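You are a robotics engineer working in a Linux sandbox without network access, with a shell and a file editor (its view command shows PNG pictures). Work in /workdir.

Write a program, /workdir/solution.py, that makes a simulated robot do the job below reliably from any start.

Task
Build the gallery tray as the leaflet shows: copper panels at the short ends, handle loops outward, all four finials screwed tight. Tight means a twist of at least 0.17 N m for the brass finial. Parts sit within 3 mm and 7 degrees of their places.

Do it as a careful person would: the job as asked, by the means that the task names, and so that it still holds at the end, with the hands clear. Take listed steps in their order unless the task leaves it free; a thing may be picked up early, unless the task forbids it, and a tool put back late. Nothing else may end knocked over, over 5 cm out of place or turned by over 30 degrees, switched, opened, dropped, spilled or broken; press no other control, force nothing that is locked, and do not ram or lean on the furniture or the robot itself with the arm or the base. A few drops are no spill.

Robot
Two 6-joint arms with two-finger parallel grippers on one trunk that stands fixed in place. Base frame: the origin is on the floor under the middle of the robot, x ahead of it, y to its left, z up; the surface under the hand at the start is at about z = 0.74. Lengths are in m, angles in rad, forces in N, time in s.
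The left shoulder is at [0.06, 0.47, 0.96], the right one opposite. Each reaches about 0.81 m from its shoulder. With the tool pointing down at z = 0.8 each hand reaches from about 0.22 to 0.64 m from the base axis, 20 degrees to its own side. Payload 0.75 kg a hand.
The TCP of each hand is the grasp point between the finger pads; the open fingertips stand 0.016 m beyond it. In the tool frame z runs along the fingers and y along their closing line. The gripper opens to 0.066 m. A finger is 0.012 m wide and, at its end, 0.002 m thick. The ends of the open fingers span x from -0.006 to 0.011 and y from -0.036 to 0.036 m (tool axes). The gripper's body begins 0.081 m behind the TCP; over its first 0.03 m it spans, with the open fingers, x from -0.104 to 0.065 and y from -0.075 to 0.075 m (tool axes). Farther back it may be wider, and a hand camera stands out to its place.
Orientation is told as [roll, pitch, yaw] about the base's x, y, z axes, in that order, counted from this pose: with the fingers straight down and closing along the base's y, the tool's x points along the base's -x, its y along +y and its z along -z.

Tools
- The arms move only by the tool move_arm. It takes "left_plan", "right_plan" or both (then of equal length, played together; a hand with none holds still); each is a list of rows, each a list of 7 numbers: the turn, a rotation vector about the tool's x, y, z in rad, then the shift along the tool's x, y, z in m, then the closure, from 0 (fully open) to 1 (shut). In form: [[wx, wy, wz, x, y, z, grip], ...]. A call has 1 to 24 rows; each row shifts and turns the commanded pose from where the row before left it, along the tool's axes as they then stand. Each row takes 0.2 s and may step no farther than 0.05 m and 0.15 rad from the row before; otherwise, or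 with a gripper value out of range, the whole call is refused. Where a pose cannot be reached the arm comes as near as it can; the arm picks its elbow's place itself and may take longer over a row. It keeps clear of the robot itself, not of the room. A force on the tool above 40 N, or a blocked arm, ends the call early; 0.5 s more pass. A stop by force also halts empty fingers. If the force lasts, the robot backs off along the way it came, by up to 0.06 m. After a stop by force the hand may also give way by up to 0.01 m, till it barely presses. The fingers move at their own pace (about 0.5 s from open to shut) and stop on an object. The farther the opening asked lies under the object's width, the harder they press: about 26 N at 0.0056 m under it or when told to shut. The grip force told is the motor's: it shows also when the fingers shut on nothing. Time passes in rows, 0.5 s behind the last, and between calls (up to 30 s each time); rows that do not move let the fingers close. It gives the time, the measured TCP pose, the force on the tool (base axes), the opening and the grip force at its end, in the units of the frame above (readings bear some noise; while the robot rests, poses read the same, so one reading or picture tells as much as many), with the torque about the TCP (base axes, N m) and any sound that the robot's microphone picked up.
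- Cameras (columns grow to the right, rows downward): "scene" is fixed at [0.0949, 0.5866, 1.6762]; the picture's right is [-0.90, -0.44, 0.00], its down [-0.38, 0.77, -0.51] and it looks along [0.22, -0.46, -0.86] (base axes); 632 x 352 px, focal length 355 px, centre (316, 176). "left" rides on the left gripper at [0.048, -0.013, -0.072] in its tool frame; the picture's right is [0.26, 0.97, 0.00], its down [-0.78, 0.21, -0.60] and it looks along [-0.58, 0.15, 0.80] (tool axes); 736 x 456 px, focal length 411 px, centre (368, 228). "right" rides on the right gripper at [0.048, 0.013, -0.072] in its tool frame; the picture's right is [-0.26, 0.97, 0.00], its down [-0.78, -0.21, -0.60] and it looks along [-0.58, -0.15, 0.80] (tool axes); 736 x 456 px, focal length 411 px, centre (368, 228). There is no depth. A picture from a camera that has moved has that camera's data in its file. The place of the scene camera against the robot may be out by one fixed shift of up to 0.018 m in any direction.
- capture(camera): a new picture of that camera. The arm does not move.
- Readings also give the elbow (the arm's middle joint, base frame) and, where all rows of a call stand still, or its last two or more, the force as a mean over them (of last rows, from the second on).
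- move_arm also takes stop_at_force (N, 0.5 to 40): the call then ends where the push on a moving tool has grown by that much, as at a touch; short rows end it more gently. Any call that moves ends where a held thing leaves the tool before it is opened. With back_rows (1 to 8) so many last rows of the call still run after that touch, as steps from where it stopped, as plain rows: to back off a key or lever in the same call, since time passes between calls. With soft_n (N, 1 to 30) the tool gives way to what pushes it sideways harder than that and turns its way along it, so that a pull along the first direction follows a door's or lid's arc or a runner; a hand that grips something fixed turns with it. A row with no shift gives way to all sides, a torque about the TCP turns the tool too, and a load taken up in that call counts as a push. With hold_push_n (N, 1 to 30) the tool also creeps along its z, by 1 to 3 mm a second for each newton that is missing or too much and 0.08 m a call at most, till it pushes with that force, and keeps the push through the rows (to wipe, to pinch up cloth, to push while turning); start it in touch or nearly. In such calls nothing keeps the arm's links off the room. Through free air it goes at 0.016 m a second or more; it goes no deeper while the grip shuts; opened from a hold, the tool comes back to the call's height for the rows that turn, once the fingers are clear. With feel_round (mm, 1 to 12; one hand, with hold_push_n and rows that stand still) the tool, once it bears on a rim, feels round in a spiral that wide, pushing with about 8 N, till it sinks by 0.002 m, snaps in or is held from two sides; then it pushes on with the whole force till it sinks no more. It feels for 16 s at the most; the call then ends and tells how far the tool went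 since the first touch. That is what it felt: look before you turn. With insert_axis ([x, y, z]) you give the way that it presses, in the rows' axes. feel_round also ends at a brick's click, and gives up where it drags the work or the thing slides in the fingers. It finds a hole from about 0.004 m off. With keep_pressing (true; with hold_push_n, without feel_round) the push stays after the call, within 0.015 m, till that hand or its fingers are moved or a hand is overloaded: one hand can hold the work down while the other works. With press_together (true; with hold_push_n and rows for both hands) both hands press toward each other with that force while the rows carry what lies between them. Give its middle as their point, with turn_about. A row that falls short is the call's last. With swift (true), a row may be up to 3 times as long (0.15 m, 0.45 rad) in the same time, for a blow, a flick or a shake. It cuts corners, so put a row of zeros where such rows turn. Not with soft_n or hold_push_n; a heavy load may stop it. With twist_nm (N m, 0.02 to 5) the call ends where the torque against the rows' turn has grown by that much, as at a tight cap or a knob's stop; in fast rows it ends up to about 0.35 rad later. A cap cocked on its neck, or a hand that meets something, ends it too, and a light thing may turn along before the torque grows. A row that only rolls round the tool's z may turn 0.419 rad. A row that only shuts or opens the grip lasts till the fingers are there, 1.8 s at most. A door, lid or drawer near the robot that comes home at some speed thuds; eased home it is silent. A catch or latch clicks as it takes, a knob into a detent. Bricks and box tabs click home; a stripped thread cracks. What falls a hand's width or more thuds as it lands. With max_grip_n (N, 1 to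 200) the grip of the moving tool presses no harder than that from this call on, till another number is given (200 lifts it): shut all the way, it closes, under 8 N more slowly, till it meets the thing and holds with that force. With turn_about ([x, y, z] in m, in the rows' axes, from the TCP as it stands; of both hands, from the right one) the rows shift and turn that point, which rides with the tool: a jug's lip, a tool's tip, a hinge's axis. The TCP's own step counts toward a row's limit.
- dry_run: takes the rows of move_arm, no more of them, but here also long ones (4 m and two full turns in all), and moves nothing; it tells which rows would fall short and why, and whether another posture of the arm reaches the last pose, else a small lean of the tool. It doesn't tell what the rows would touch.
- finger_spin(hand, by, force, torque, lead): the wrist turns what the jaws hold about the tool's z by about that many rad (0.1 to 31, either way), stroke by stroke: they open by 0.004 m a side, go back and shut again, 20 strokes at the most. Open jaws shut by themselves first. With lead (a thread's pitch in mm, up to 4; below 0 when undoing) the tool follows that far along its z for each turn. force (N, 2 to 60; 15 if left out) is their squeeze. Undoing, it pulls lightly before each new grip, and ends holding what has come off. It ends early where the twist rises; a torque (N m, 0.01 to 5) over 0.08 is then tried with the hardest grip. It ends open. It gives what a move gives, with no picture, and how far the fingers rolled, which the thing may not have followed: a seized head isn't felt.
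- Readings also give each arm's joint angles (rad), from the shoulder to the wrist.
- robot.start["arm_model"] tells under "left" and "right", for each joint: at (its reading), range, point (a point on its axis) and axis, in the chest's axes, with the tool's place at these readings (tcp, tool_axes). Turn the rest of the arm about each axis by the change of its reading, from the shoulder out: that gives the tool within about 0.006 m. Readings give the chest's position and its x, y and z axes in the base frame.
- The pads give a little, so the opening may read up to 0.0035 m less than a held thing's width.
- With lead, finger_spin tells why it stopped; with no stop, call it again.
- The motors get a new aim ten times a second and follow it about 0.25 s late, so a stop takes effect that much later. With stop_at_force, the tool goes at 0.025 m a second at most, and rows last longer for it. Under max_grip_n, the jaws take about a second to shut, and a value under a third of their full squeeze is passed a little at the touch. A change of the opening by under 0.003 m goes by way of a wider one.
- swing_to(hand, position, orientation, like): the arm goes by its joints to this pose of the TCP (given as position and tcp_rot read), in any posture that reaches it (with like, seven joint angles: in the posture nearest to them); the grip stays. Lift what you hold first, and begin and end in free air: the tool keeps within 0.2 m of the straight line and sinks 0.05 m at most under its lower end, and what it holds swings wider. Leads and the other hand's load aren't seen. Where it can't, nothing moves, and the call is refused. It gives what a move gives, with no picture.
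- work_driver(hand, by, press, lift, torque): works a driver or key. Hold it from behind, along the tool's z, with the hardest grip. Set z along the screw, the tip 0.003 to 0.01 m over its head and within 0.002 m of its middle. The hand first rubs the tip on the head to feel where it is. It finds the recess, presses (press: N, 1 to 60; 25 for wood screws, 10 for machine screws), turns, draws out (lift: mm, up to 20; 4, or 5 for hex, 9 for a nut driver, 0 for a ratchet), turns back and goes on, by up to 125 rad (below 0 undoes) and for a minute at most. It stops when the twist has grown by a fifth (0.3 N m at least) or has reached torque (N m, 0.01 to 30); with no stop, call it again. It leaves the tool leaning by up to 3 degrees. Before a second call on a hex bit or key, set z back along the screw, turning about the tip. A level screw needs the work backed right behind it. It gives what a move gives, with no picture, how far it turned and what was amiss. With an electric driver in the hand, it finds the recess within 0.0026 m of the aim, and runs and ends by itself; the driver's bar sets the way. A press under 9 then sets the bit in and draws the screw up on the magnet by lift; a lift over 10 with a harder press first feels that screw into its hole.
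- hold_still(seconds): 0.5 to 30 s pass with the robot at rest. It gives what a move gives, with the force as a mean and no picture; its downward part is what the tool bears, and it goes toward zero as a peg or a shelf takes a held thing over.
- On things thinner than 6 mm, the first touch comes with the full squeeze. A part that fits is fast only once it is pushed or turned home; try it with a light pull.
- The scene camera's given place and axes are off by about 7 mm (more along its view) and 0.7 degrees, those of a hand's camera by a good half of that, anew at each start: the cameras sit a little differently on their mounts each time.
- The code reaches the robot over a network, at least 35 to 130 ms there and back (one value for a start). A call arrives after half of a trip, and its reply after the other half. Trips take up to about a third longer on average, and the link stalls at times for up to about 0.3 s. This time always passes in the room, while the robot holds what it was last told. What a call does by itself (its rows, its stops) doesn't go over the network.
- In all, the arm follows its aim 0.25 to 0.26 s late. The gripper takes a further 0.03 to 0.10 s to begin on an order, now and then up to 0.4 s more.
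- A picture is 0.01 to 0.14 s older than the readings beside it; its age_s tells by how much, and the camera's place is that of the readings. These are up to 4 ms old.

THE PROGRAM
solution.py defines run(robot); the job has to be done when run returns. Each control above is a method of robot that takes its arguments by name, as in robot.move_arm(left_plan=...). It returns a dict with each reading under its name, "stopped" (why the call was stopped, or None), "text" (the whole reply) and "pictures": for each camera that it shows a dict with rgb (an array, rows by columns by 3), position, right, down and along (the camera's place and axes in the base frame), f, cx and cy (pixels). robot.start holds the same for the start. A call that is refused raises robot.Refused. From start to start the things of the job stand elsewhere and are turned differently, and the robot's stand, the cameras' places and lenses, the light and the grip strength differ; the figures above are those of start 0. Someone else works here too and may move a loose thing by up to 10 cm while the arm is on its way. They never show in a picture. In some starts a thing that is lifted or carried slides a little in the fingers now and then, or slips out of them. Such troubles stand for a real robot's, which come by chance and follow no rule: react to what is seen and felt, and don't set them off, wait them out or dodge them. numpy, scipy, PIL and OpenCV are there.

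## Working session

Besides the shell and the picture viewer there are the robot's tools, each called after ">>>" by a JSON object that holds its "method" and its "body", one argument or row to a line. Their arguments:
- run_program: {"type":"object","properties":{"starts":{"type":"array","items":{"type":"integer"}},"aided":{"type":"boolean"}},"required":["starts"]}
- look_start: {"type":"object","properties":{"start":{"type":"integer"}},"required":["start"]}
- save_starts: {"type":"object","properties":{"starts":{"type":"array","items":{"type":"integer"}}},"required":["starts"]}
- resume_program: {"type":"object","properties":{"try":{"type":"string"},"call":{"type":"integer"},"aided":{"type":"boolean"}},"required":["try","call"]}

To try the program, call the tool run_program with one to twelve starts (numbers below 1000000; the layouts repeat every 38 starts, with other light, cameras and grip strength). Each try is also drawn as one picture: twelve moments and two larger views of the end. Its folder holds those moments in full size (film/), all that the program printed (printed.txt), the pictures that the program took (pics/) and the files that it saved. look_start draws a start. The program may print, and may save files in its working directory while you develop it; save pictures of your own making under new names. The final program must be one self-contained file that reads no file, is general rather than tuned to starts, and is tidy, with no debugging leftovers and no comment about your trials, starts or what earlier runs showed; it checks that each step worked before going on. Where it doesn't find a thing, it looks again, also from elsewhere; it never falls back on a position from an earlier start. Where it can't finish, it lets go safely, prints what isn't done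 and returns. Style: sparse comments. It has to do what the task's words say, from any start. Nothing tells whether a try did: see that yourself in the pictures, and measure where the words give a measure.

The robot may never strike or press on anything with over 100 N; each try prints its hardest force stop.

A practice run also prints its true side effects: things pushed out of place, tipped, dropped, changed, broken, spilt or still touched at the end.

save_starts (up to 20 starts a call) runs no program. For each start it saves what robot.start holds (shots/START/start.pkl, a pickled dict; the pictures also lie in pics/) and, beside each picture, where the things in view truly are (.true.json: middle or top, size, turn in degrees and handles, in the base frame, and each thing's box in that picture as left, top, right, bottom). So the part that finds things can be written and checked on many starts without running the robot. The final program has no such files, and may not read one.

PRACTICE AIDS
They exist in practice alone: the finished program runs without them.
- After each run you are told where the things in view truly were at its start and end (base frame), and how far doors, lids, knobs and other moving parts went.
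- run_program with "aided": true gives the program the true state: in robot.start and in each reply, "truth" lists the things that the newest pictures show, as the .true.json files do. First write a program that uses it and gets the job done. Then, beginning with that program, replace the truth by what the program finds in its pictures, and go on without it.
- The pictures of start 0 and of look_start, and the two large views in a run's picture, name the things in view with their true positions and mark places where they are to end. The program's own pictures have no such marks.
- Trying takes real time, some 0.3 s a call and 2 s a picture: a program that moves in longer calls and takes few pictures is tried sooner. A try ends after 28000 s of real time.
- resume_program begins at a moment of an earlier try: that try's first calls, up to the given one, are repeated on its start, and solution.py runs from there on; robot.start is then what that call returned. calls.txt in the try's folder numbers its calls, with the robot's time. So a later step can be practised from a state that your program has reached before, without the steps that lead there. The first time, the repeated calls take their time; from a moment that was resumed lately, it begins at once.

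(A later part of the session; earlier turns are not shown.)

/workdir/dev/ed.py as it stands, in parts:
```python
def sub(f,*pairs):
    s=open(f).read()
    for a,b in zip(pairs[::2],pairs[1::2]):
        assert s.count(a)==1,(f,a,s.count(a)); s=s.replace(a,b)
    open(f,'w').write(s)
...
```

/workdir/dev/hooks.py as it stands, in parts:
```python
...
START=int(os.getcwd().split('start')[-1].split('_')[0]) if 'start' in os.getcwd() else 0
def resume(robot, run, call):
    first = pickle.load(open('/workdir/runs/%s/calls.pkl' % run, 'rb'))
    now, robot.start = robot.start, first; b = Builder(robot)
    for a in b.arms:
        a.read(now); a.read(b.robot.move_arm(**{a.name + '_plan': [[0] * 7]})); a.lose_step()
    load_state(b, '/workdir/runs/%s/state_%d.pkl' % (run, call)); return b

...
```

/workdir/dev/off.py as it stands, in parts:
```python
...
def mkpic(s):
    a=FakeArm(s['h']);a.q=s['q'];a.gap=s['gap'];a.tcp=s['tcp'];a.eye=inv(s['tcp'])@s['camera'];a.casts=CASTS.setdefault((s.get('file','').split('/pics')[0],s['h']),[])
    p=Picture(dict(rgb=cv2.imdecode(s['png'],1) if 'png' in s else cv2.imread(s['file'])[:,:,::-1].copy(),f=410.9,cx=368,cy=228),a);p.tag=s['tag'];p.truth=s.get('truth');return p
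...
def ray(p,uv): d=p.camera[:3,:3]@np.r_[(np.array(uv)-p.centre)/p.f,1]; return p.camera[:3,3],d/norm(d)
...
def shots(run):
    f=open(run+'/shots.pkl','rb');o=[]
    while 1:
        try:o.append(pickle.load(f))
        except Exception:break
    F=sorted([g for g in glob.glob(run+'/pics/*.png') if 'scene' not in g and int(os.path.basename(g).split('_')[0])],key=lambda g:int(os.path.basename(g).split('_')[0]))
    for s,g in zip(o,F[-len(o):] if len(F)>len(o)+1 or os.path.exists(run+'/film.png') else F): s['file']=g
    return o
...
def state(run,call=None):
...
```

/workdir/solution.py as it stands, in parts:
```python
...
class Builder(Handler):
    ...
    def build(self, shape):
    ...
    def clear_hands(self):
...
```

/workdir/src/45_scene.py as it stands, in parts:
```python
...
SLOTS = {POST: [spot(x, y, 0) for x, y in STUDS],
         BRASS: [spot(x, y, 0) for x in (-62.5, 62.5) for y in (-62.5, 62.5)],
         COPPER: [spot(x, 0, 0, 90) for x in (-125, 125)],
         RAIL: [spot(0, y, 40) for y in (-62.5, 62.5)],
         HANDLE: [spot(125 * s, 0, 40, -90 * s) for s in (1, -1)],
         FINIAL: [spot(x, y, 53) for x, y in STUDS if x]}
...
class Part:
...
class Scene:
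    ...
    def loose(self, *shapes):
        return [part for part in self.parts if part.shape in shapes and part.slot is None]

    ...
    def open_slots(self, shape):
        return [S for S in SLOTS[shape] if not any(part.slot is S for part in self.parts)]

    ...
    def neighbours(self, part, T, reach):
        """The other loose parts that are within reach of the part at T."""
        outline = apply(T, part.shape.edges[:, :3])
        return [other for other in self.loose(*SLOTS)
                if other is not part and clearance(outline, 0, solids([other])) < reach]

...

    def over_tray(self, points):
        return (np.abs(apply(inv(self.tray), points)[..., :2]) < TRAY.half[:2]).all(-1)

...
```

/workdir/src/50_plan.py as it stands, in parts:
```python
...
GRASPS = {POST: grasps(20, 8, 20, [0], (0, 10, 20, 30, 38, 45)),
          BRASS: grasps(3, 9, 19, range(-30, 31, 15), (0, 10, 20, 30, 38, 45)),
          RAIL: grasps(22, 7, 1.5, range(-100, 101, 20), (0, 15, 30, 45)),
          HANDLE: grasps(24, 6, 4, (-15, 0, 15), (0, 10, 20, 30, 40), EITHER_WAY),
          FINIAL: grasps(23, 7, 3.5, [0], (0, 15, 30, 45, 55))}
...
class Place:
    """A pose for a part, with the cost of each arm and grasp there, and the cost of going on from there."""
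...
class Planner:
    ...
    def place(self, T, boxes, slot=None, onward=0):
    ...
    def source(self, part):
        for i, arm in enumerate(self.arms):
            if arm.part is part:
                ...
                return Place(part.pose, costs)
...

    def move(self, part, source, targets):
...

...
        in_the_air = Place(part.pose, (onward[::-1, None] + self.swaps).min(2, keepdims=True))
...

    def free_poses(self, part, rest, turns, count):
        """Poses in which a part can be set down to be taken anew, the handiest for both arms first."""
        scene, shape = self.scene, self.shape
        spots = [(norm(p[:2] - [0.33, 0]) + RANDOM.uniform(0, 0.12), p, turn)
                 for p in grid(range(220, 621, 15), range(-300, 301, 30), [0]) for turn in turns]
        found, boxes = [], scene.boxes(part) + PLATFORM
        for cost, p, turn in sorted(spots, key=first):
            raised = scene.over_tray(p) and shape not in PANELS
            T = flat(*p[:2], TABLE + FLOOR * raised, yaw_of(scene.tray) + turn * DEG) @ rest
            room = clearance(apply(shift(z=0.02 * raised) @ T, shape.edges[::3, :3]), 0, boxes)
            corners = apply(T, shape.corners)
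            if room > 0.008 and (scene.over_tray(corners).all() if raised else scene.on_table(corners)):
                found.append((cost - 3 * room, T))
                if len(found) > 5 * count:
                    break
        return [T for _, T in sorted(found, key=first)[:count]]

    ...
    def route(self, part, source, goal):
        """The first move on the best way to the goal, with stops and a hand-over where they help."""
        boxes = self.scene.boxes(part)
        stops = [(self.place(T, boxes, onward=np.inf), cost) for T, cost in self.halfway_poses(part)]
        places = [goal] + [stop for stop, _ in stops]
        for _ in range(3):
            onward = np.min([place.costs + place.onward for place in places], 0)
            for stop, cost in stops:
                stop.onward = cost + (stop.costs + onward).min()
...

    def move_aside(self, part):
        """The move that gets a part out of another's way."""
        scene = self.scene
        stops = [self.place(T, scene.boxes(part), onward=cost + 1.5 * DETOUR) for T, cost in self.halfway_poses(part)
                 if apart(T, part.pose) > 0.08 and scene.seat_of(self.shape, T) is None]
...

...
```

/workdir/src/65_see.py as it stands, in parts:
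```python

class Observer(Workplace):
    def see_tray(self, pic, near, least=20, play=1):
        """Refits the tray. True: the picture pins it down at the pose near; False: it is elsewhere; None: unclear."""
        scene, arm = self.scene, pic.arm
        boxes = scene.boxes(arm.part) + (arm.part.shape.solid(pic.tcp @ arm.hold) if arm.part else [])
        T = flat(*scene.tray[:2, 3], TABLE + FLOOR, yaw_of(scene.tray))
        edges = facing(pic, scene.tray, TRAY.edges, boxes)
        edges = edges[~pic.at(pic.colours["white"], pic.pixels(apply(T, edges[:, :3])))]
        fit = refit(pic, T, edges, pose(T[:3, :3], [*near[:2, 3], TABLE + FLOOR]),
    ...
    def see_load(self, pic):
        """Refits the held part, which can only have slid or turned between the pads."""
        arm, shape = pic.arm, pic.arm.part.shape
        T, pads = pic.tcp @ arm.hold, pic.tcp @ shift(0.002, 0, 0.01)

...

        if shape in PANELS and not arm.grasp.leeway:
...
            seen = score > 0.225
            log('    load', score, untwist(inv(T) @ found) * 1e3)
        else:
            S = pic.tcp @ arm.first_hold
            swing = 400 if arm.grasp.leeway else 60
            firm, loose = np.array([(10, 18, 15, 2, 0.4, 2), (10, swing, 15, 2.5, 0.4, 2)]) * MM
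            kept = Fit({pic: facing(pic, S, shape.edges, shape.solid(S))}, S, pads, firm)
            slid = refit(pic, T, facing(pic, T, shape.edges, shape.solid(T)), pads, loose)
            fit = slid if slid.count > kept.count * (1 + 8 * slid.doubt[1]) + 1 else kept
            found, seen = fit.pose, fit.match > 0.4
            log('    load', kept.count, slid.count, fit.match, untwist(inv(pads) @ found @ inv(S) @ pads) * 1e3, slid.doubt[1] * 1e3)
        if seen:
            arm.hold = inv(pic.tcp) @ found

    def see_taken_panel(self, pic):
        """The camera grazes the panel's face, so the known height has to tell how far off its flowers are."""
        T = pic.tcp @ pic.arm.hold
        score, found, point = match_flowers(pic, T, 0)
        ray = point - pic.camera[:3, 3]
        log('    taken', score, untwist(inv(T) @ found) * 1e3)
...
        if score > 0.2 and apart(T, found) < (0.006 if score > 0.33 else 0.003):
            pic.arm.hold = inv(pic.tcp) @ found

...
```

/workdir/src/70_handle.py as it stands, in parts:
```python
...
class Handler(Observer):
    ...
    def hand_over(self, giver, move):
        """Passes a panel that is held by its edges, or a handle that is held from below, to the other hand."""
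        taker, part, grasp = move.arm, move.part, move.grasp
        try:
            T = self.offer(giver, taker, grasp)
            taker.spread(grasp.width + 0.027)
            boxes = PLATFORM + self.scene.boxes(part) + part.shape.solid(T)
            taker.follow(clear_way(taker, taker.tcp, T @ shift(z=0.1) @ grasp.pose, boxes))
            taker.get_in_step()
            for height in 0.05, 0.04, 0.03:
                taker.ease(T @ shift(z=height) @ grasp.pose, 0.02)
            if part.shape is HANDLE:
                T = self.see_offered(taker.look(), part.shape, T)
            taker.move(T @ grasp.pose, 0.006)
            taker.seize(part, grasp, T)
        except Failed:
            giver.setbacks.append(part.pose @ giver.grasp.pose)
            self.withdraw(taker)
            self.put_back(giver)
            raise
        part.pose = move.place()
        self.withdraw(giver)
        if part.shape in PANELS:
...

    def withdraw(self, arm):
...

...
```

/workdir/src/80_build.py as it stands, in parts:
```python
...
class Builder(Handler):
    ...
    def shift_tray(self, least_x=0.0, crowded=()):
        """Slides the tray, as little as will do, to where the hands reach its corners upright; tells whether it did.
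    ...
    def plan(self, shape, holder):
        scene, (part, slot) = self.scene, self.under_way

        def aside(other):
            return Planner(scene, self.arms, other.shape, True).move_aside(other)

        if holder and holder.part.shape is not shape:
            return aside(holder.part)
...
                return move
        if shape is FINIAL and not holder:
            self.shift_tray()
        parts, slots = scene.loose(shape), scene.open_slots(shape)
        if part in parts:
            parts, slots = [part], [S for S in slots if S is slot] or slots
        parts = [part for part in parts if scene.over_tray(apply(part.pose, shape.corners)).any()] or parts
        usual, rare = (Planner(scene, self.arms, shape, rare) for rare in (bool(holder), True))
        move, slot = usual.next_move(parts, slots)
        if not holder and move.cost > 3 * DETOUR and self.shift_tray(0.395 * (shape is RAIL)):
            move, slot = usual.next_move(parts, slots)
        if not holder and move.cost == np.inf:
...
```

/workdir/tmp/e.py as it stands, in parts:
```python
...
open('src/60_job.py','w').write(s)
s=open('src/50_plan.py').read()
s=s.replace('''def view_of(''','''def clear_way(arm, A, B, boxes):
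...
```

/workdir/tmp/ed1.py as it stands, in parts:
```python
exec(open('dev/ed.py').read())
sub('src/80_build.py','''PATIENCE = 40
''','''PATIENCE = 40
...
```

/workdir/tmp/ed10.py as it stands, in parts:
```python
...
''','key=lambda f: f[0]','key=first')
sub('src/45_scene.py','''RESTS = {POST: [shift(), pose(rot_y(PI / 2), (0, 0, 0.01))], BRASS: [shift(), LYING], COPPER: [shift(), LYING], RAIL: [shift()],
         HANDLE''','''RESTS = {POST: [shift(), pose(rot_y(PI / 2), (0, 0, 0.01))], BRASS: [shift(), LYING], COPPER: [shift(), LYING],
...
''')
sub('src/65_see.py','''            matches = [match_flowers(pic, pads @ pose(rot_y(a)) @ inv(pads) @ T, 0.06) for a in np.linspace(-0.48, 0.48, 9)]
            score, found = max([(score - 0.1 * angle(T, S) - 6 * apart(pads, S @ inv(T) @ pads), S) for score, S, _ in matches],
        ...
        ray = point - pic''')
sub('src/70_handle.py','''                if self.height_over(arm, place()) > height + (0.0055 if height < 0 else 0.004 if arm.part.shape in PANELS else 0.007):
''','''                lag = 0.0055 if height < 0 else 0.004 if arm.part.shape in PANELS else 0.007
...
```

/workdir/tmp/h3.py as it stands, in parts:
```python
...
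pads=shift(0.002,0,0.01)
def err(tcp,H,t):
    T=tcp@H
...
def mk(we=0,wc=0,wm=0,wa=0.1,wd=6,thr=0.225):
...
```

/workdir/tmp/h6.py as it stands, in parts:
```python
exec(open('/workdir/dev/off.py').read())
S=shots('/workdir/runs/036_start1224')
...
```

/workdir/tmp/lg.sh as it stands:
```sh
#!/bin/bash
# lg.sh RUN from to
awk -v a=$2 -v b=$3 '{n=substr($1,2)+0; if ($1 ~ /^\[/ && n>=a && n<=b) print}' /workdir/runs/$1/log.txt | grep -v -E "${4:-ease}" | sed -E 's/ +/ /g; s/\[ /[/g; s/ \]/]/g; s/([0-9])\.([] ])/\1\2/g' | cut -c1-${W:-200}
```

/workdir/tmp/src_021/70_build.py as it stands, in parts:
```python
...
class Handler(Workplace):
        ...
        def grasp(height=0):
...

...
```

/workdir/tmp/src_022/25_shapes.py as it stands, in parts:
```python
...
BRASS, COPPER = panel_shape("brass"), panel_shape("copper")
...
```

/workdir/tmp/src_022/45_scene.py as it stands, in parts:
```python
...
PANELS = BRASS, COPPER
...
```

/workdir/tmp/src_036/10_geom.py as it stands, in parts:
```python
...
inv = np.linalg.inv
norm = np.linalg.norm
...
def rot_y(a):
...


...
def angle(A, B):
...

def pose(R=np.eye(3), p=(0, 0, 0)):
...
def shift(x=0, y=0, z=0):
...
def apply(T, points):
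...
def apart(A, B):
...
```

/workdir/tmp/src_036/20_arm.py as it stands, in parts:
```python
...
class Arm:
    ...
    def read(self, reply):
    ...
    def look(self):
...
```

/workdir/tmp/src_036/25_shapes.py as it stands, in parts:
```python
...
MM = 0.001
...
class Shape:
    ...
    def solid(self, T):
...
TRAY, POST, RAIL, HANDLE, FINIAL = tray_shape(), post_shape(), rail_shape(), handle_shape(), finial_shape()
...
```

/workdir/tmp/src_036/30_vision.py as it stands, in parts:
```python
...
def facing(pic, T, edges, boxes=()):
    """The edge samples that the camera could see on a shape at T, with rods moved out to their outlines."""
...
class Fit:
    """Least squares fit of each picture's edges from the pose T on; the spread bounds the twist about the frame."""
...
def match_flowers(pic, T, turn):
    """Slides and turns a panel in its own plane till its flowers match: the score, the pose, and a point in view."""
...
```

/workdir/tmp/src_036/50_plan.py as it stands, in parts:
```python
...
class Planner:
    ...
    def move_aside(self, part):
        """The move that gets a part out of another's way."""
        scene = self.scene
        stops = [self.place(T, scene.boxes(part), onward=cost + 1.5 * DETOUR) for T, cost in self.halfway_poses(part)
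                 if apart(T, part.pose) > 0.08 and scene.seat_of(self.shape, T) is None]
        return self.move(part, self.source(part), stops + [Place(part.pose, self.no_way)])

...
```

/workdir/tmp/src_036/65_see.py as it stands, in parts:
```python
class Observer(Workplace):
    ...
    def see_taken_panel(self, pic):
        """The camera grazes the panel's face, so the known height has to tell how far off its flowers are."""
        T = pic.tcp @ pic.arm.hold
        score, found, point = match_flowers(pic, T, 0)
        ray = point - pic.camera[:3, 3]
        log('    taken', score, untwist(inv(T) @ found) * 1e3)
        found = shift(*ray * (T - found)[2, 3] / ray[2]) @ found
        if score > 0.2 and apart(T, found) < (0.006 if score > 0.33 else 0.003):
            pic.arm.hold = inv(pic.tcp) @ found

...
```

```bash
cd /workdir && export OMP_NUM_THREADS=1 && cat dev/ed.py && cat dev/e19.py && python3 - <<'EOF'
exec(open('dev/ed.py').read())
def rep(f,a,b):
    s=open(f).read(); assert s.count(a)==1,(f,a,s.count(a)); open(f,'w').write(s.replace(a,b))
rep('src/65_see.py','''        T, pads = pic.tcp @ arm.hold, pic.tcp @ shift(0.002, 0, 0.01)
        if shape in PANELS and not arm.grasp.leeway:
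            starts = [pads @ pose(rot_y(a)) @ inv(pads) @ T for a in np.linspace(-0.48, 0.48, 9)]
            score, found = max([(score - 0.1 * angle(T, S) - 6 * apart(pads, S @ inv(T) @ pads), S)
                                for score, S, _ in (match_flowers(pic, start, 0.06) for start in starts)], key=first)
''','''        T, pads = pic.tcp @ arm.hold, pic.tcp @ shift(0.002, 0, 0.01)

        def swung_panel(turn):
            flowers, P, _ = match_flowers(pic, pads @ pose(rot_y(turn)) @ inv(pads) @ T, 0.06)
            edges = {pic: facing(pic, P, shape.edges, shape.solid(P))}
            outline = Fit(edges, P, pads, np.array([10, 5, 15, 0.5, 0.4, 0.5]) * MM).count
            return flowers + 0.006 * (outline - 12) - 0.1 * angle(T, P) - 6 * apart(pads, P @ inv(T) @ pads), P

        if shape in PANELS and not arm.grasp.leeway:
            score, found = max(map(swung_panel, np.linspace(-0.48, 0.48, 9)), key=first)
''')
rep('src/65_see.py','''        found = shift(*ray * (T - found)[2, 3] / ray[2]) @ found
''','''        found = shift(*ray * ((T - found)[:3, 3] @ T[:3, 2]) / (ray @ T[:3, 2])) @ found
''')
rep('src/70_handle.py','''        part.pose = move.place()
        self.withdraw(giver)
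''','''        part.pose = move.place()
        self.withdraw(giver)
        if part.shape in PANELS:
            self.see_taken_panel(taker.look())
''')
rep('src/50_plan.py','''    def free_poses(self''','''    def move_or_offer(self, part, source, targets):
        onward = np.min([target.costs + target.onward for target in targets], 0)
        in_the_air = Place(part.pose, (onward[::-1, None] + self.swaps).min(2, keepdims=True))
        return self.move(part, source, targets + [in_the_air])

    def free_poses(self''')
rep('src/50_plan.py','''        in_the_air = Place(part.pose, (onward[::-1, None] + self.swaps).min(2, keepdims=True))
        return self.move(part, source, places + [in_the_air])
''','''        return self.move_or_offer(part, source, places)
''')
rep('src/50_plan.py','''        return self.move(part, self.source(part), stops + [Place(part.pose, self.no_way)])''','''        return self.move_or_offer(part, self.source(part), stops + [Place(part.pose, self.no_way)])''')
rep('src/45_scene.py','''    def over_tray(self''','''    def in_the_way(self, shape):
        """The loose parts of other shapes that lie across the open slots of this one."""
        return [other for part, S in itertools.product(self.loose(shape)[:1], self.open_slots(shape))
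                for other in self.neighbours(part, self.tray @ S, 0.002) if other.shape is not shape]

    def over_tray(self''')
rep('src/80_build.py','''        if shape is FINIAL and not holder:
            self.shift_tray()
''','''        for move in map(aside, [] if holder else scene.in_the_way(shape)):
            if move.cost < np.inf:
                return move
        if shape is FINIAL and not holder:
            self.shift_tray()
''')
EOF
grep -n "^def state" -A14 dev/off.py
```

```text
def sub(f,*pairs):
    s=open(f).read()
    for a,b in zip(pairs[::2],pairs[1::2]):
        assert s.count(a)==1,(f,a,s.count(a)); s=s.replace(a,b)
    open(f,'w').write(s)
def cut(f,a,b,new):
    s=open(f).read();i=s.index(a);j=s.index(b,i+1) if b else len(s);open(f,'w').write(s[:i]+new+s[j:])

def run(robot):
    import traceback
    call, lead = {1199: (788, (.298, .028)), 1160: (797, (.383, -.317)), 1207: (884, (.32, .035))}[START]
    b = resume(robot, '030_start%d' % START, call)
    try:
        b.scene.parts.remove(b.scene.loose(HANDLE)[0]); b.scene.leads = [np.r_[lead, TABLE]]
        global PATIENCE
        PATIENCE = 14
        b.build(HANDLE)
    except Exception: log('CRASH', traceback.format_exc())
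    b.clear_hands()
71:def state(run,call=None):
72-    run='runs/'+run;R=FakeRobot(pickle.load(open(run+'/calls.pkl','rb')));b=Builder(R)
73-    call=call or max(int(g.split('_')[-1][:-4]) for g in glob.glob(run+'/state_*'))
74-    d=pickle.load(open('%s/state_%d.pkl'%(run,call),'rb'));sc=b.scene=Scene(d['tray']);sc.leaflet,sc.rack,sc.footing=d['leaflet'],d['rack'],d['footing']
75-    for i,a in enumerate(b.arms): a.calibrate(d['x'][18*i:18*i+18])
76-    sc.rack_slots=d.get('rack_slots',[])
77-    for n,T,k in d['parts']: sc.parts.append(Part(SH[n],T));sc.parts[-1].slot=None if k is None else SLOTS[SH[n]][k]
78-    return b
```

```bash
cd /workdir && export OMP_NUM_THREADS=1 && cat > tmp/h7.py <<'EOF'
exec(open('/workdir/dev/off.py').read())
for run,call in (('036_start1218',468),('036_start1253',609),('036_start1253',482)):
    b=state(run,call);b.shift_tray=lambda *a,**k:False
    m=b.plan(BRASS,None);print(run,call,[p.shape.name for p in b.scene.in_the_way(BRASS)],m.part.shape.name,round(m.cost,1),type(m).__name__,getattr(m,'grasp',None) and m.grasp.leeway)
n=0
for run in sorted(glob.glob('runs/036*')+glob.glob('runs/030*')+glob.glob('runs/027*')):
    for f in glob.glob(run+'/state_*'):
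        try: b=state(run[5:],int(f.split('_')[-1][:-4]))
        except Exception as e: continue
        shape=next((s for s in SLOTS if b.scene.open_slots(s)),None)
        n+=1
        if shape and b.scene.in_the_way(shape): print(f,shape.name,[p.shape.name for p in b.scene.in_the_way(shape)])
print(n)
EOF
python3 tmp/h7.py
cat > tmp/h8.py <<'EOF'
exec(open('/workdir/dev/off.py').read())
import types
def log(*a): pass
src=open('/workdir/tmp/src_036/65_see.py').read().replace('class Observer(','class Old(');exec(src)
from multiprocessing import Pool
def work(run):
    out=[]
    try: S=shots(run)
    except Exception: return out
    for k,s in enumerate(S):
        if not(s.get('held') and 'panel' in s['held'] and 0.001<s['gap']<0.004 and s.get('truth') and 'file' in s): continue
        prev=S[k-1]
        handed=prev.get('held')==s['held'] and prev['h']!=s['h']
        if not prev.get('held'): continue
        p=mkpic(s);a=p.arm;a.part=Part(BRASS,None);a.grasp=GRASPS[BRASS][0];H=[]
        for cls in Old,Observer:
            a.hold=s['hold']
            if handed and cls is Observer: cls.see_taken_panel(None,p)
            cls.see_load(None,p);H.append(a.hold)
        m=apply(s['tcp']@s['hold'],BRASS.middle)
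        c=[t for t in s['truth'] if t['name']==s['held'] and norm(m-t['centre'])<.05]
        if not c: continue
        t=min(c,key=lambda t:norm(m-t['centre']));tl=min(t['tilt'],180-t['tilt'])
        e=[abs(np.degrees(np.arccos(min(1,abs((s['tcp']@h)[2,2]))))-tl) for h in H]
        d=[((t['centre']-apply(s['tcp']@h,BRASS.middle))@(s['tcp']@h)[:3,:3]*1e3)[[0,2]] for h in H]
        out.append((run[-13:],k,handed,*e,apart(H[0]@shift(*BRASS.middle),H[1]@shift(*BRASS.middle))*1e3,*d))
        if len(out)>30: break
    return out
with Pool(2) as P: R=sum(P.map(work,sorted(glob.glob('runs/036*')+glob.glob('runs/030*')+glob.glob('runs/027*')),1),[])
for name,Q in ('all',[r for r in R if not r[2]]),('handed',[r for r in R if r[2]]):
    E=np.array([r[3:6] for r in Q]);print(name,len(Q),'mean',E.mean(0),'>3',(E>3).sum(0),'>6',(E>6).sum(0))
for r in R:
    if r[2] and r[5]>2: print(r[0],r[1],np.round(r[3:5]),r[6].round(),r[7].round())
EOF
time python3 tmp/h8.py
```

```text
036_start1218 468 ['copper panel'] copper panel 16.8 Move 50
036_start1253 609 ['copper panel'] copper panel 16.7 Move 50
036_start1253 482 ['copper panel'] copper panel 16.7 Move 50
runs/036_start1218/state_468.pkl brass panel ['copper panel']
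runs/036_start1218/state_514.pkl brass panel ['copper panel']
runs/036_start1218/state_497.pkl brass panel ['copper panel']
runs/036_start1253/state_572.pkl brass panel ['copper panel']
runs/036_start1253/state_553.pkl brass panel ['copper panel']
runs/036_start1253/state_620.pkl brass panel ['copper panel']
runs/036_start1253/state_492.pkl brass panel ['copper panel']
runs/036_start1253/state_512.pkl brass panel ['copper panel']
runs/036_start1253/state_524.pkl brass panel ['copper panel']
runs/036_start1253/state_563.pkl brass panel ['copper panel']
runs/036_start1253/state_482.pkl brass panel ['copper panel']
runs/036_start1253/state_609.pkl brass panel ['copper panel']
runs/036_start1253/state_582.pkl brass panel ['copper panel']
runs/036_start1253/state_647.pkl brass panel ['copper panel']
1743
all 567 mean [3.59 3.41 0.5 ] >3 [83 91 20] >6 [63 59 16]
handed 23 mean [1.86 2.19 2.01] >3 [6 6 5] >6 [3 1 1]
036_start1216 145 [0. 3.] [2. 1.] [0. 3.]
036_start1221 132 [10.  4.] [ 3. -7.] [ 2. -2.]
036_start1224 120 [ 3. 24.] [8. 1.] [  7. -10.]
036_start1227 138 [0. 0.] [ 3. -2.] [2. 1.]
036_start1227 149 [0. 0.] [-3. -1.] [-3.  2.]
036_start1227 171 [7. 3.] [ 2. -8.] [ 2. -3.]
036_start1230 134 [0. 0.] [ 1. -3.] [-0.  0.]
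036_start1230 149 [1. 1.] [ 0. -3.] [-0. -0.]
036_start1240 137 [0. 0.] [1. 1.] [ 2. -0.]
036_start1240 147 [1. 1.] [1. 2.] [ 2. -1.]
real	2m20.787s
user	4m32.225s
sys	0m0.978s
```

```bash
cd /workdir && export OMP_NUM_THREADS=1 && cat > tmp/h9.py <<'EOF'
exec(open('/workdir/dev/off.py').read())
def log(*a): pass
from multiprocessing import Pool
def work(run):
    out=[]
    try: S=shots(run)
    except Exception: return out
    H=None
    for k,s in enumerate(S):
        if not(s.get('held') and 'panel' in s['held'] and 0.001<s['gap']<0.004 and s.get('truth') and 'file' in s): H=None;continue
        prev=S[k-1]
        if not prev.get('held'): continue
        p=mkpic(s);a=p.arm
        if H is None:
            a.hold=s['hold']
            if prev['h']!=s['h']: Observer.see_taken_panel(None,p)
            H=a.hold;out.append((run,H,[]))
        rows=out[-1][2]
        if len(rows)>4: continue
        m=apply(s['tcp']@H,BRASS.middle)
        c=[t for t in s['truth'] if t['name']==s['held'] and norm(m-t['centre'])<.05]
        if not c: continue
        t=min(c,key=lambda t:norm(m-t['centre']))
        T=s['tcp']@H;pads=s['tcp']@shift(0.002,0,0.01);C=[]
        for an in np.linspace(-0.72,0.72,13):
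            sc,P,_=match_flowers(p,pads@pose(rot_y(an))@inv(pads)@T,0.06)
            f=Fit({p:facing(p,P,BRASS.edges,BRASS.solid(P))},P,pads,np.array([10,5,15,0.5,0.4,0.5])*MM)
            C.append((an,sc,inv(s['tcp'])@P,f.surplus,f.count,f.match))
        rows.append((k,s['tcp'],t,C))
    return out
with Pool(2) as P: R=sum(P.map(work,sorted(glob.glob('runs/036*')+glob.glob('runs/030*')+glob.glob('runs/027*')+glob.glob('runs/028*')+glob.glob('runs/029*1150')),1),[])
pickle.dump(R,open('tmp/h2.pkl','wb'));print(len(R),sum(len(r[2]) for r in R))
EOF
time python3 tmp/h9.py
cat > tmp/h4.py <<'EOF'
__name__='x'
exec(open('/workdir/tmp/h3.py').read())
def sim(rule,show=False):
    E=[]
    for run,H0,rows in R:
        H=H0
        for k,tcp,t,C in rows:
            near=[c for c in C if angle(H,c[2])<0.56]
            H=rule(H,near) if near else H
            e=err(tcp,H,t)[1];E.append((e,err(tcp,H0,t)[1]<3,'1224' in run))
            if show and e>6 and '1224' not in run: print(run[-13:],k,round(e),'still' if E[-1][1] else '',end='; ')
    E=np.array(E);f=lambda e:'%d/%d/%d of %d'%((e>10).sum(),(e>6).sum(),(e>3.2).sum(),len(e))
    return ' still '+f(E[(E[:,1]>0)&(E[:,2]==0),0])+' | swung '+f(E[(E[:,1]==0)&(E[:,2]==0),0])+' | 1224 still '+f(E[(E[:,1]>0)&(E[:,2]>0),0])+' swung '+f(E[(E[:,1]==0)&(E[:,2]>0),0])
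def mk2(wc=0,c0=12,cap=99,wa=0.1,wd=6,thr=0.225,rel=0,ws=0):
    def rule(H,C):
        top=max(c[4] for c in C)
        def s(c): return c[1]-wa*angle(H,c[2])-wd*apart(pads,c[2]@inv(H)@pads)+wc*(min(c[4],cap)-(top-c0 if rel else c0))+ws*c[3]
        c=max(C,key=s)
        return c[2] if s(c)>thr else H
    return rule
print('now',sim(mk(),True))
for kw in [dict(wc=.006),dict(wc=.006,c0=20),dict(wc=.006,cap=25),dict(wc=.006,cap=25,c0=18),dict(wc=.008,cap=25,c0=20),dict(wc=.006,rel=1,c0=0),dict(wc=.006,rel=1,c0=5),dict(wc=.006,wa=.2),dict(wc=.006,wa=.2,cap=25),dict(ws=.006),dict(ws=.006,wa=.2),dict(ws=.01,wa=.2),dict(wa=.25)]:
    print(kw,sim(mk2(**kw)))
print(sim(mk2(wc=.006),True))
EOF
python3 tmp/h4.py
```

```text
334 723
028_start1157 126 18 ; 030_start1190 182 31 still; 030_start1204 152 31 still; 030_start1204 153 14 ; 036_start1221 132 10 still; 036_start1221 133 19 still; 036_start1221 134 41 still; 036_start1221 135 35 ; 036_start1227 171 7 still; 036_start1227 172 24 still; 036_start1227 173 10 ; 036_start1233 200 7 still; 036_start1233 201 25 still; 036_start1233 202 33 still; 036_start1233 203 32 ; now  still 8/10/28 of 617 | swung 5/5/12 of 52 | 1224 still 2/2/4 of 28 swung 21/23/23 of 26
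{'wc': 0.006}  still 0/3/32 of 617 | swung 1/4/13 of 52 | 1224 still 1/3/9 of 28 swung 15/17/24 of 26
{'wc': 0.006, 'c0': 20}  still 0/2/29 of 617 | swung 6/8/18 of 52 | 1224 still 1/2/7 of 28 swung 18/21/26 of 26
{'wc': 0.006, 'cap': 25}  still 0/3/30 of 617 | swung 1/4/13 of 52 | 1224 still 1/2/7 of 28 swung 15/17/24 of 26
{'wc': 0.006, 'cap': 25, 'c0': 18}  still 0/1/26 of 617 | swung 4/7/17 of 52 | 1224 still 1/2/6 of 28 swung 18/21/26 of 26
{'wc': 0.008, 'cap': 25, 'c0': 20}  still 0/1/29 of 617 | swung 5/8/17 of 52 | 1224 still 1/2/6 of 28 swung 18/21/26 of 26
{'wc': 0.006, 'rel': 1, 'c0': 0}  still 0/1/26 of 617 | swung 5/7/17 of 52 | 1224 still 1/1/4 of 28 swung 22/25/26 of 26
{'wc': 0.006, 'rel': 1, 'c0': 5}  still 3/4/30 of 617 | swung 4/7/16 of 52 | 1224 still 1/1/6 of 28 swung 18/20/25 of 26
{'wc': 0.006, 'wa': 0.2}  still 0/2/27 of 617 | swung 3/7/18 of 52 | 1224 still 1/2/6 of 28 swung 19/21/25 of 26
{'wc': 0.006, 'wa': 0.2, 'cap': 25}  still 0/2/27 of 617 | swung 3/7/17 of 52 | 1224 still 1/1/5 of 28 swung 19/21/25 of 26
{'ws': 0.006}  still 2/7/36 of 617 | swung 1/6/14 of 52 | 1224 still 1/2/7 of 28 swung 16/20/25 of 26
{'ws': 0.006, 'wa': 0.2}  still 1/3/27 of 617 | swung 3/8/18 of 52 | 1224 still 1/1/5 of 28 swung 19/21/25 of 26
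{'ws': 0.01, 'wa': 0.2}  still 0/5/46 of 617 | swung 1/7/16 of 52 | 1224 still 1/3/8 of 28 swung 18/20/24 of 26
{'wa': 0.25}  still 2/4/18 of 617 | swung 5/8/15 of 52 | 1224 still 0/0/3 of 28 swung 23/24/26 of 26
028_start1150 109 7 still; 028_start1150 112 6 still; 030_start1190 183 31 ; 030_start1204 153 7 ; 036_start1216 147 7 still; 036_start1227 173 7 ; 036_start1233 204 8 ;  still 0/3/32 of 617 | swung 1/4/13 of 52 | 1224 still 1/3/9 of 28 swung 15/17/24 of 26
real	2m9.018s
user	4m9.470s
sys	0m0.815s
```

```bash
cd /workdir && export OMP_NUM_THREADS=1 && python3 - <<'EOF'
exec(open('dev/ed.py').read())
sub('src/65_see.py','''            outline = Fit(edges, P, pads, np.array([10, 5, 15, 0.5, 0.4, 0.5]) * MM).count
''','''            outline = min(25, Fit(edges, P, pads, np.array([10, 5, 15, 0.5, 0.4, 0.5]) * MM).count)
''')
EOF
cat > dev/e20.py <<'EOF'

def run(robot):
    import traceback
    b = resume(robot, '036_start%d' % START, {1218: 468, 1221: 465}[START])
    try:
        global PATIENCE
        PATIENCE = 12
        b.build(BRASS)
        if START == 1218: b.build(COPPER)
    except Exception: log('CRASH', traceback.format_exc())
    b.clear_hands()
EOF
timeout 400 python3 dev/mock.py 3 | tail -3; cat src/*.py dev/hooks.py dev/e20.py > solution.py
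```

```text
post 0.4 l t0; post 0.4 l t0; post 0.5 l t-10; post 0.6 l t10; post 0.9 l t20; post> 3.6 l t0; post 0.4 r t0; bras 1.1 l t-30; bras 0.1 l t0; bras 0.1 l t0; bras 0.1 l t0; copp> 3.6 l t0; copp 0.5 r t-10; copp 0.1 l t0; rail 0.7 r t15; PULL [44.75 -4.7  -0.  ] rail 1.1099913183111743 left
rail 4.5 slide r [ 60 -40] @207,53; rail 0.5 r t0; hand 0.2 r t0; hand> 5.2 r t0; hand 0.7 l t0; fini 0.5 r t0; fini 1.1 r t0; fini> 5.3 r t30; fini 0.5 l t0; fini> 4.8 r t15; fini 0.8 l t0; 
calls 729 rows 3642 pics 159 [True, True, True, True]
```

>>> {"method": "resume_program", "body": {
  "try": "036_start1218",
  "call": 468,
  "aided": true
}}

```text
start 1218: the program ran to its end; ended at 982 s after 155 calls; force stops 0; side effects: none; picture: runs/037_start1218/film.png
truly, at the start (base frame, m): oblong tray middle [0.476, 0.031, 0.777], turned -96.0 degrees; grooved post middle [0.314, 0.216, 0.76], turned -100.0 degrees; grooved post middle [0.31, 0.395, 0.76], turned -85.0 degrees; grooved post middle [0.579, 0.228, 0.76], turned 6.0 degrees; grooved post middle [0.644, 0.34, 0.76], turned 167.0 degrees; grooved post middle [0.436, 0.434, 0.76], turned 151.0 degrees; brass panel middle [0.551, 0.464, 0.772], turned -11.0 degrees; brass panel middle [0.537, 0.393, 0.772], turned -11.0 degrees; brass panel middle [0.53, 0.358, 0.772], turned -11.0 degrees; brass panel middle [0.516, 0.287, 0.772], turned -11.0 degrees; copper panel middle [0.544, 0.429, 0.772], turned -11.0 degrees; copper panel middle [0.523, 0.323, 0.772], turned -11.0 degrees; wooden rail middle [0.326, -0.012, 0.744], turned -88.0 degrees; wooden rail middle [0.648, 0.054, 0.744], turned -88.0 degrees; loop handle middle [0.423, -0.224, 0.752], turned -94.0 degrees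; loop handle middle [0.448, -0.39, 0.752], turned 55.0 degrees
truly, at the end (base frame, m): oblong tray middle [0.468, 0.036, 0.777], turned -97.0 degrees; grooved post middle [0.515, -0.096, 0.77], turned 83.0 degrees; grooved post middle [0.39, -0.08, 0.77], turned -6.0 degrees; grooved post middle [0.421, 0.168, 0.77], turned -97.0 degrees; grooved post middle [0.545, 0.152, 0.77], turned -7.0 degrees; grooved post middle [0.53, 0.028, 0.77], turned 173.0 degrees; grooved post middle [0.406, 0.043, 0.77], turned 174.0 degrees; brass panel middle [0.538, 0.09, 0.77], turned 83.0 degrees; brass panel middle [0.413, 0.105, 0.77], turned -97.0 degrees; brass panel middle [0.523, -0.034, 0.77], turned 83.0 degrees; brass panel middle [0.398, -0.019, 0.77], turned -97.0 degrees; copper panel middle [0.484, 0.16, 0.77], turned -7.0 degrees; copper panel middle [0.452, -0.088, 0.77], turned -7.0 degrees; wooden rail middle [0.326, -0.012, 0.744], turned -88.0 degrees; wooden rail middle [0.648, 0.054, 0.744], turned -88.0 degrees; loop handle middle [0.448, -0.39, 0.752], turned 55.0 degrees
```

```bash
cd /workdir && export OMP_NUM_THREADS=1 && bash tmp/lg.sh 037_start1218 0 5000 | grep -E "MOVE|TROUBLE|taken|load 0|CRASH" | cut -c1-120; cp -r src tmp/src_038; python3 dev/final.py && cp tmp/final.py solution.py && cp tmp/final.py tmp/final_038.py && wc -l solution.py && awk 'length>120' solution.py | wc -l; grep -nE "log\(|pickle|DEV|open\(|truth|traceback" solution.py; python3 -c "import solution"
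```

```text
[4 743s p-1] MOVE copper panel 16.8 left [503.3 89.8 751.4] [500.6 70.5 751.4] t0 x-35 w39/49 EDGE
[14 756s p1] MOVE copper panel 13.6 right [503.2 89.6 751.6] [355 -30 740] t0 x15 w3/21 RELAY
[27 775s p3] taken 0.591 [-0 -0 -0 -0.4 -0 -0.4]
[30 782s p4] load 0.648 [0 0 -0 0.4 0 -0.4]
[32 788s p4] MOVE brass panel 13.7 left [610.2 321 741.5] [593.8 310.4 741.5] t0 x-20 w39/49 EDGE
[44 806s p6] MOVE brass panel 11.5 right [609.7 321.7 742] [355 120 740] t-20 x30 w3/21 RELAY
[57 827s p8] taken 0.614 [-0 0 -0 1.6 0 0.4]
[60 834s p9] load 0.559 [-0 -0 0 0 -0 -0]
[62 841s p9] MOVE brass panel 1.17 left [355 120 759.5] [534.9 89.4 750.3] t-20 x0 w3/21 
[75 860s p12] taken 0.653 [-0 -0 -0 1.2 0 1.2]
[79 869s p13] load 0.509 [-0 -0 0 -0 0 0]
[82 872s p14] load 0.444 [-0 -0 0 0.4 0 -0.4]
[91 889s p15] MOVE copper panel 0.0943 left [544.6 427.6 771.4] [481 158.9 749.9] t0 x0 w3/21 
[102 901s p18] taken 0.546 [-0 0 -0 -2.4 0 0.8]
[105 906s p19] load 0.675 [-0 0 -0 0 0 0]
[108 909s p20] load 0.662 [0 0 0 0 -0 -0]
[117 923s p21] MOVE copper panel 0.091 right [355 -30 759.5] [449.9 -89.3 750.1] t0 x0 w3/21 
[129 939s p24] taken 0.682 [-0 -0 0 0 -0 -0]
[132 946s p25] load 0.499 [0 0 -0 0 -0 -0.8]
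[135 949s p26] load 0.568 [-0 -0 -0 0 0 0]
[143 961s p27] load 0.674 [-0 240 0 -5.2 0 1.8]
2349 lines; used once: [] unread attrs set() undefined set()
2348 solution.py
0
610:        fingers = np.log(self.rgb[~self.clear][::40] + np.float32(6))
621:        light = np.log(self.soft + 6) - np.median(self.arm.casts, 0)
921:    light = pic.from_above(np.log(pic.soft + 15), face, half, cell)
```

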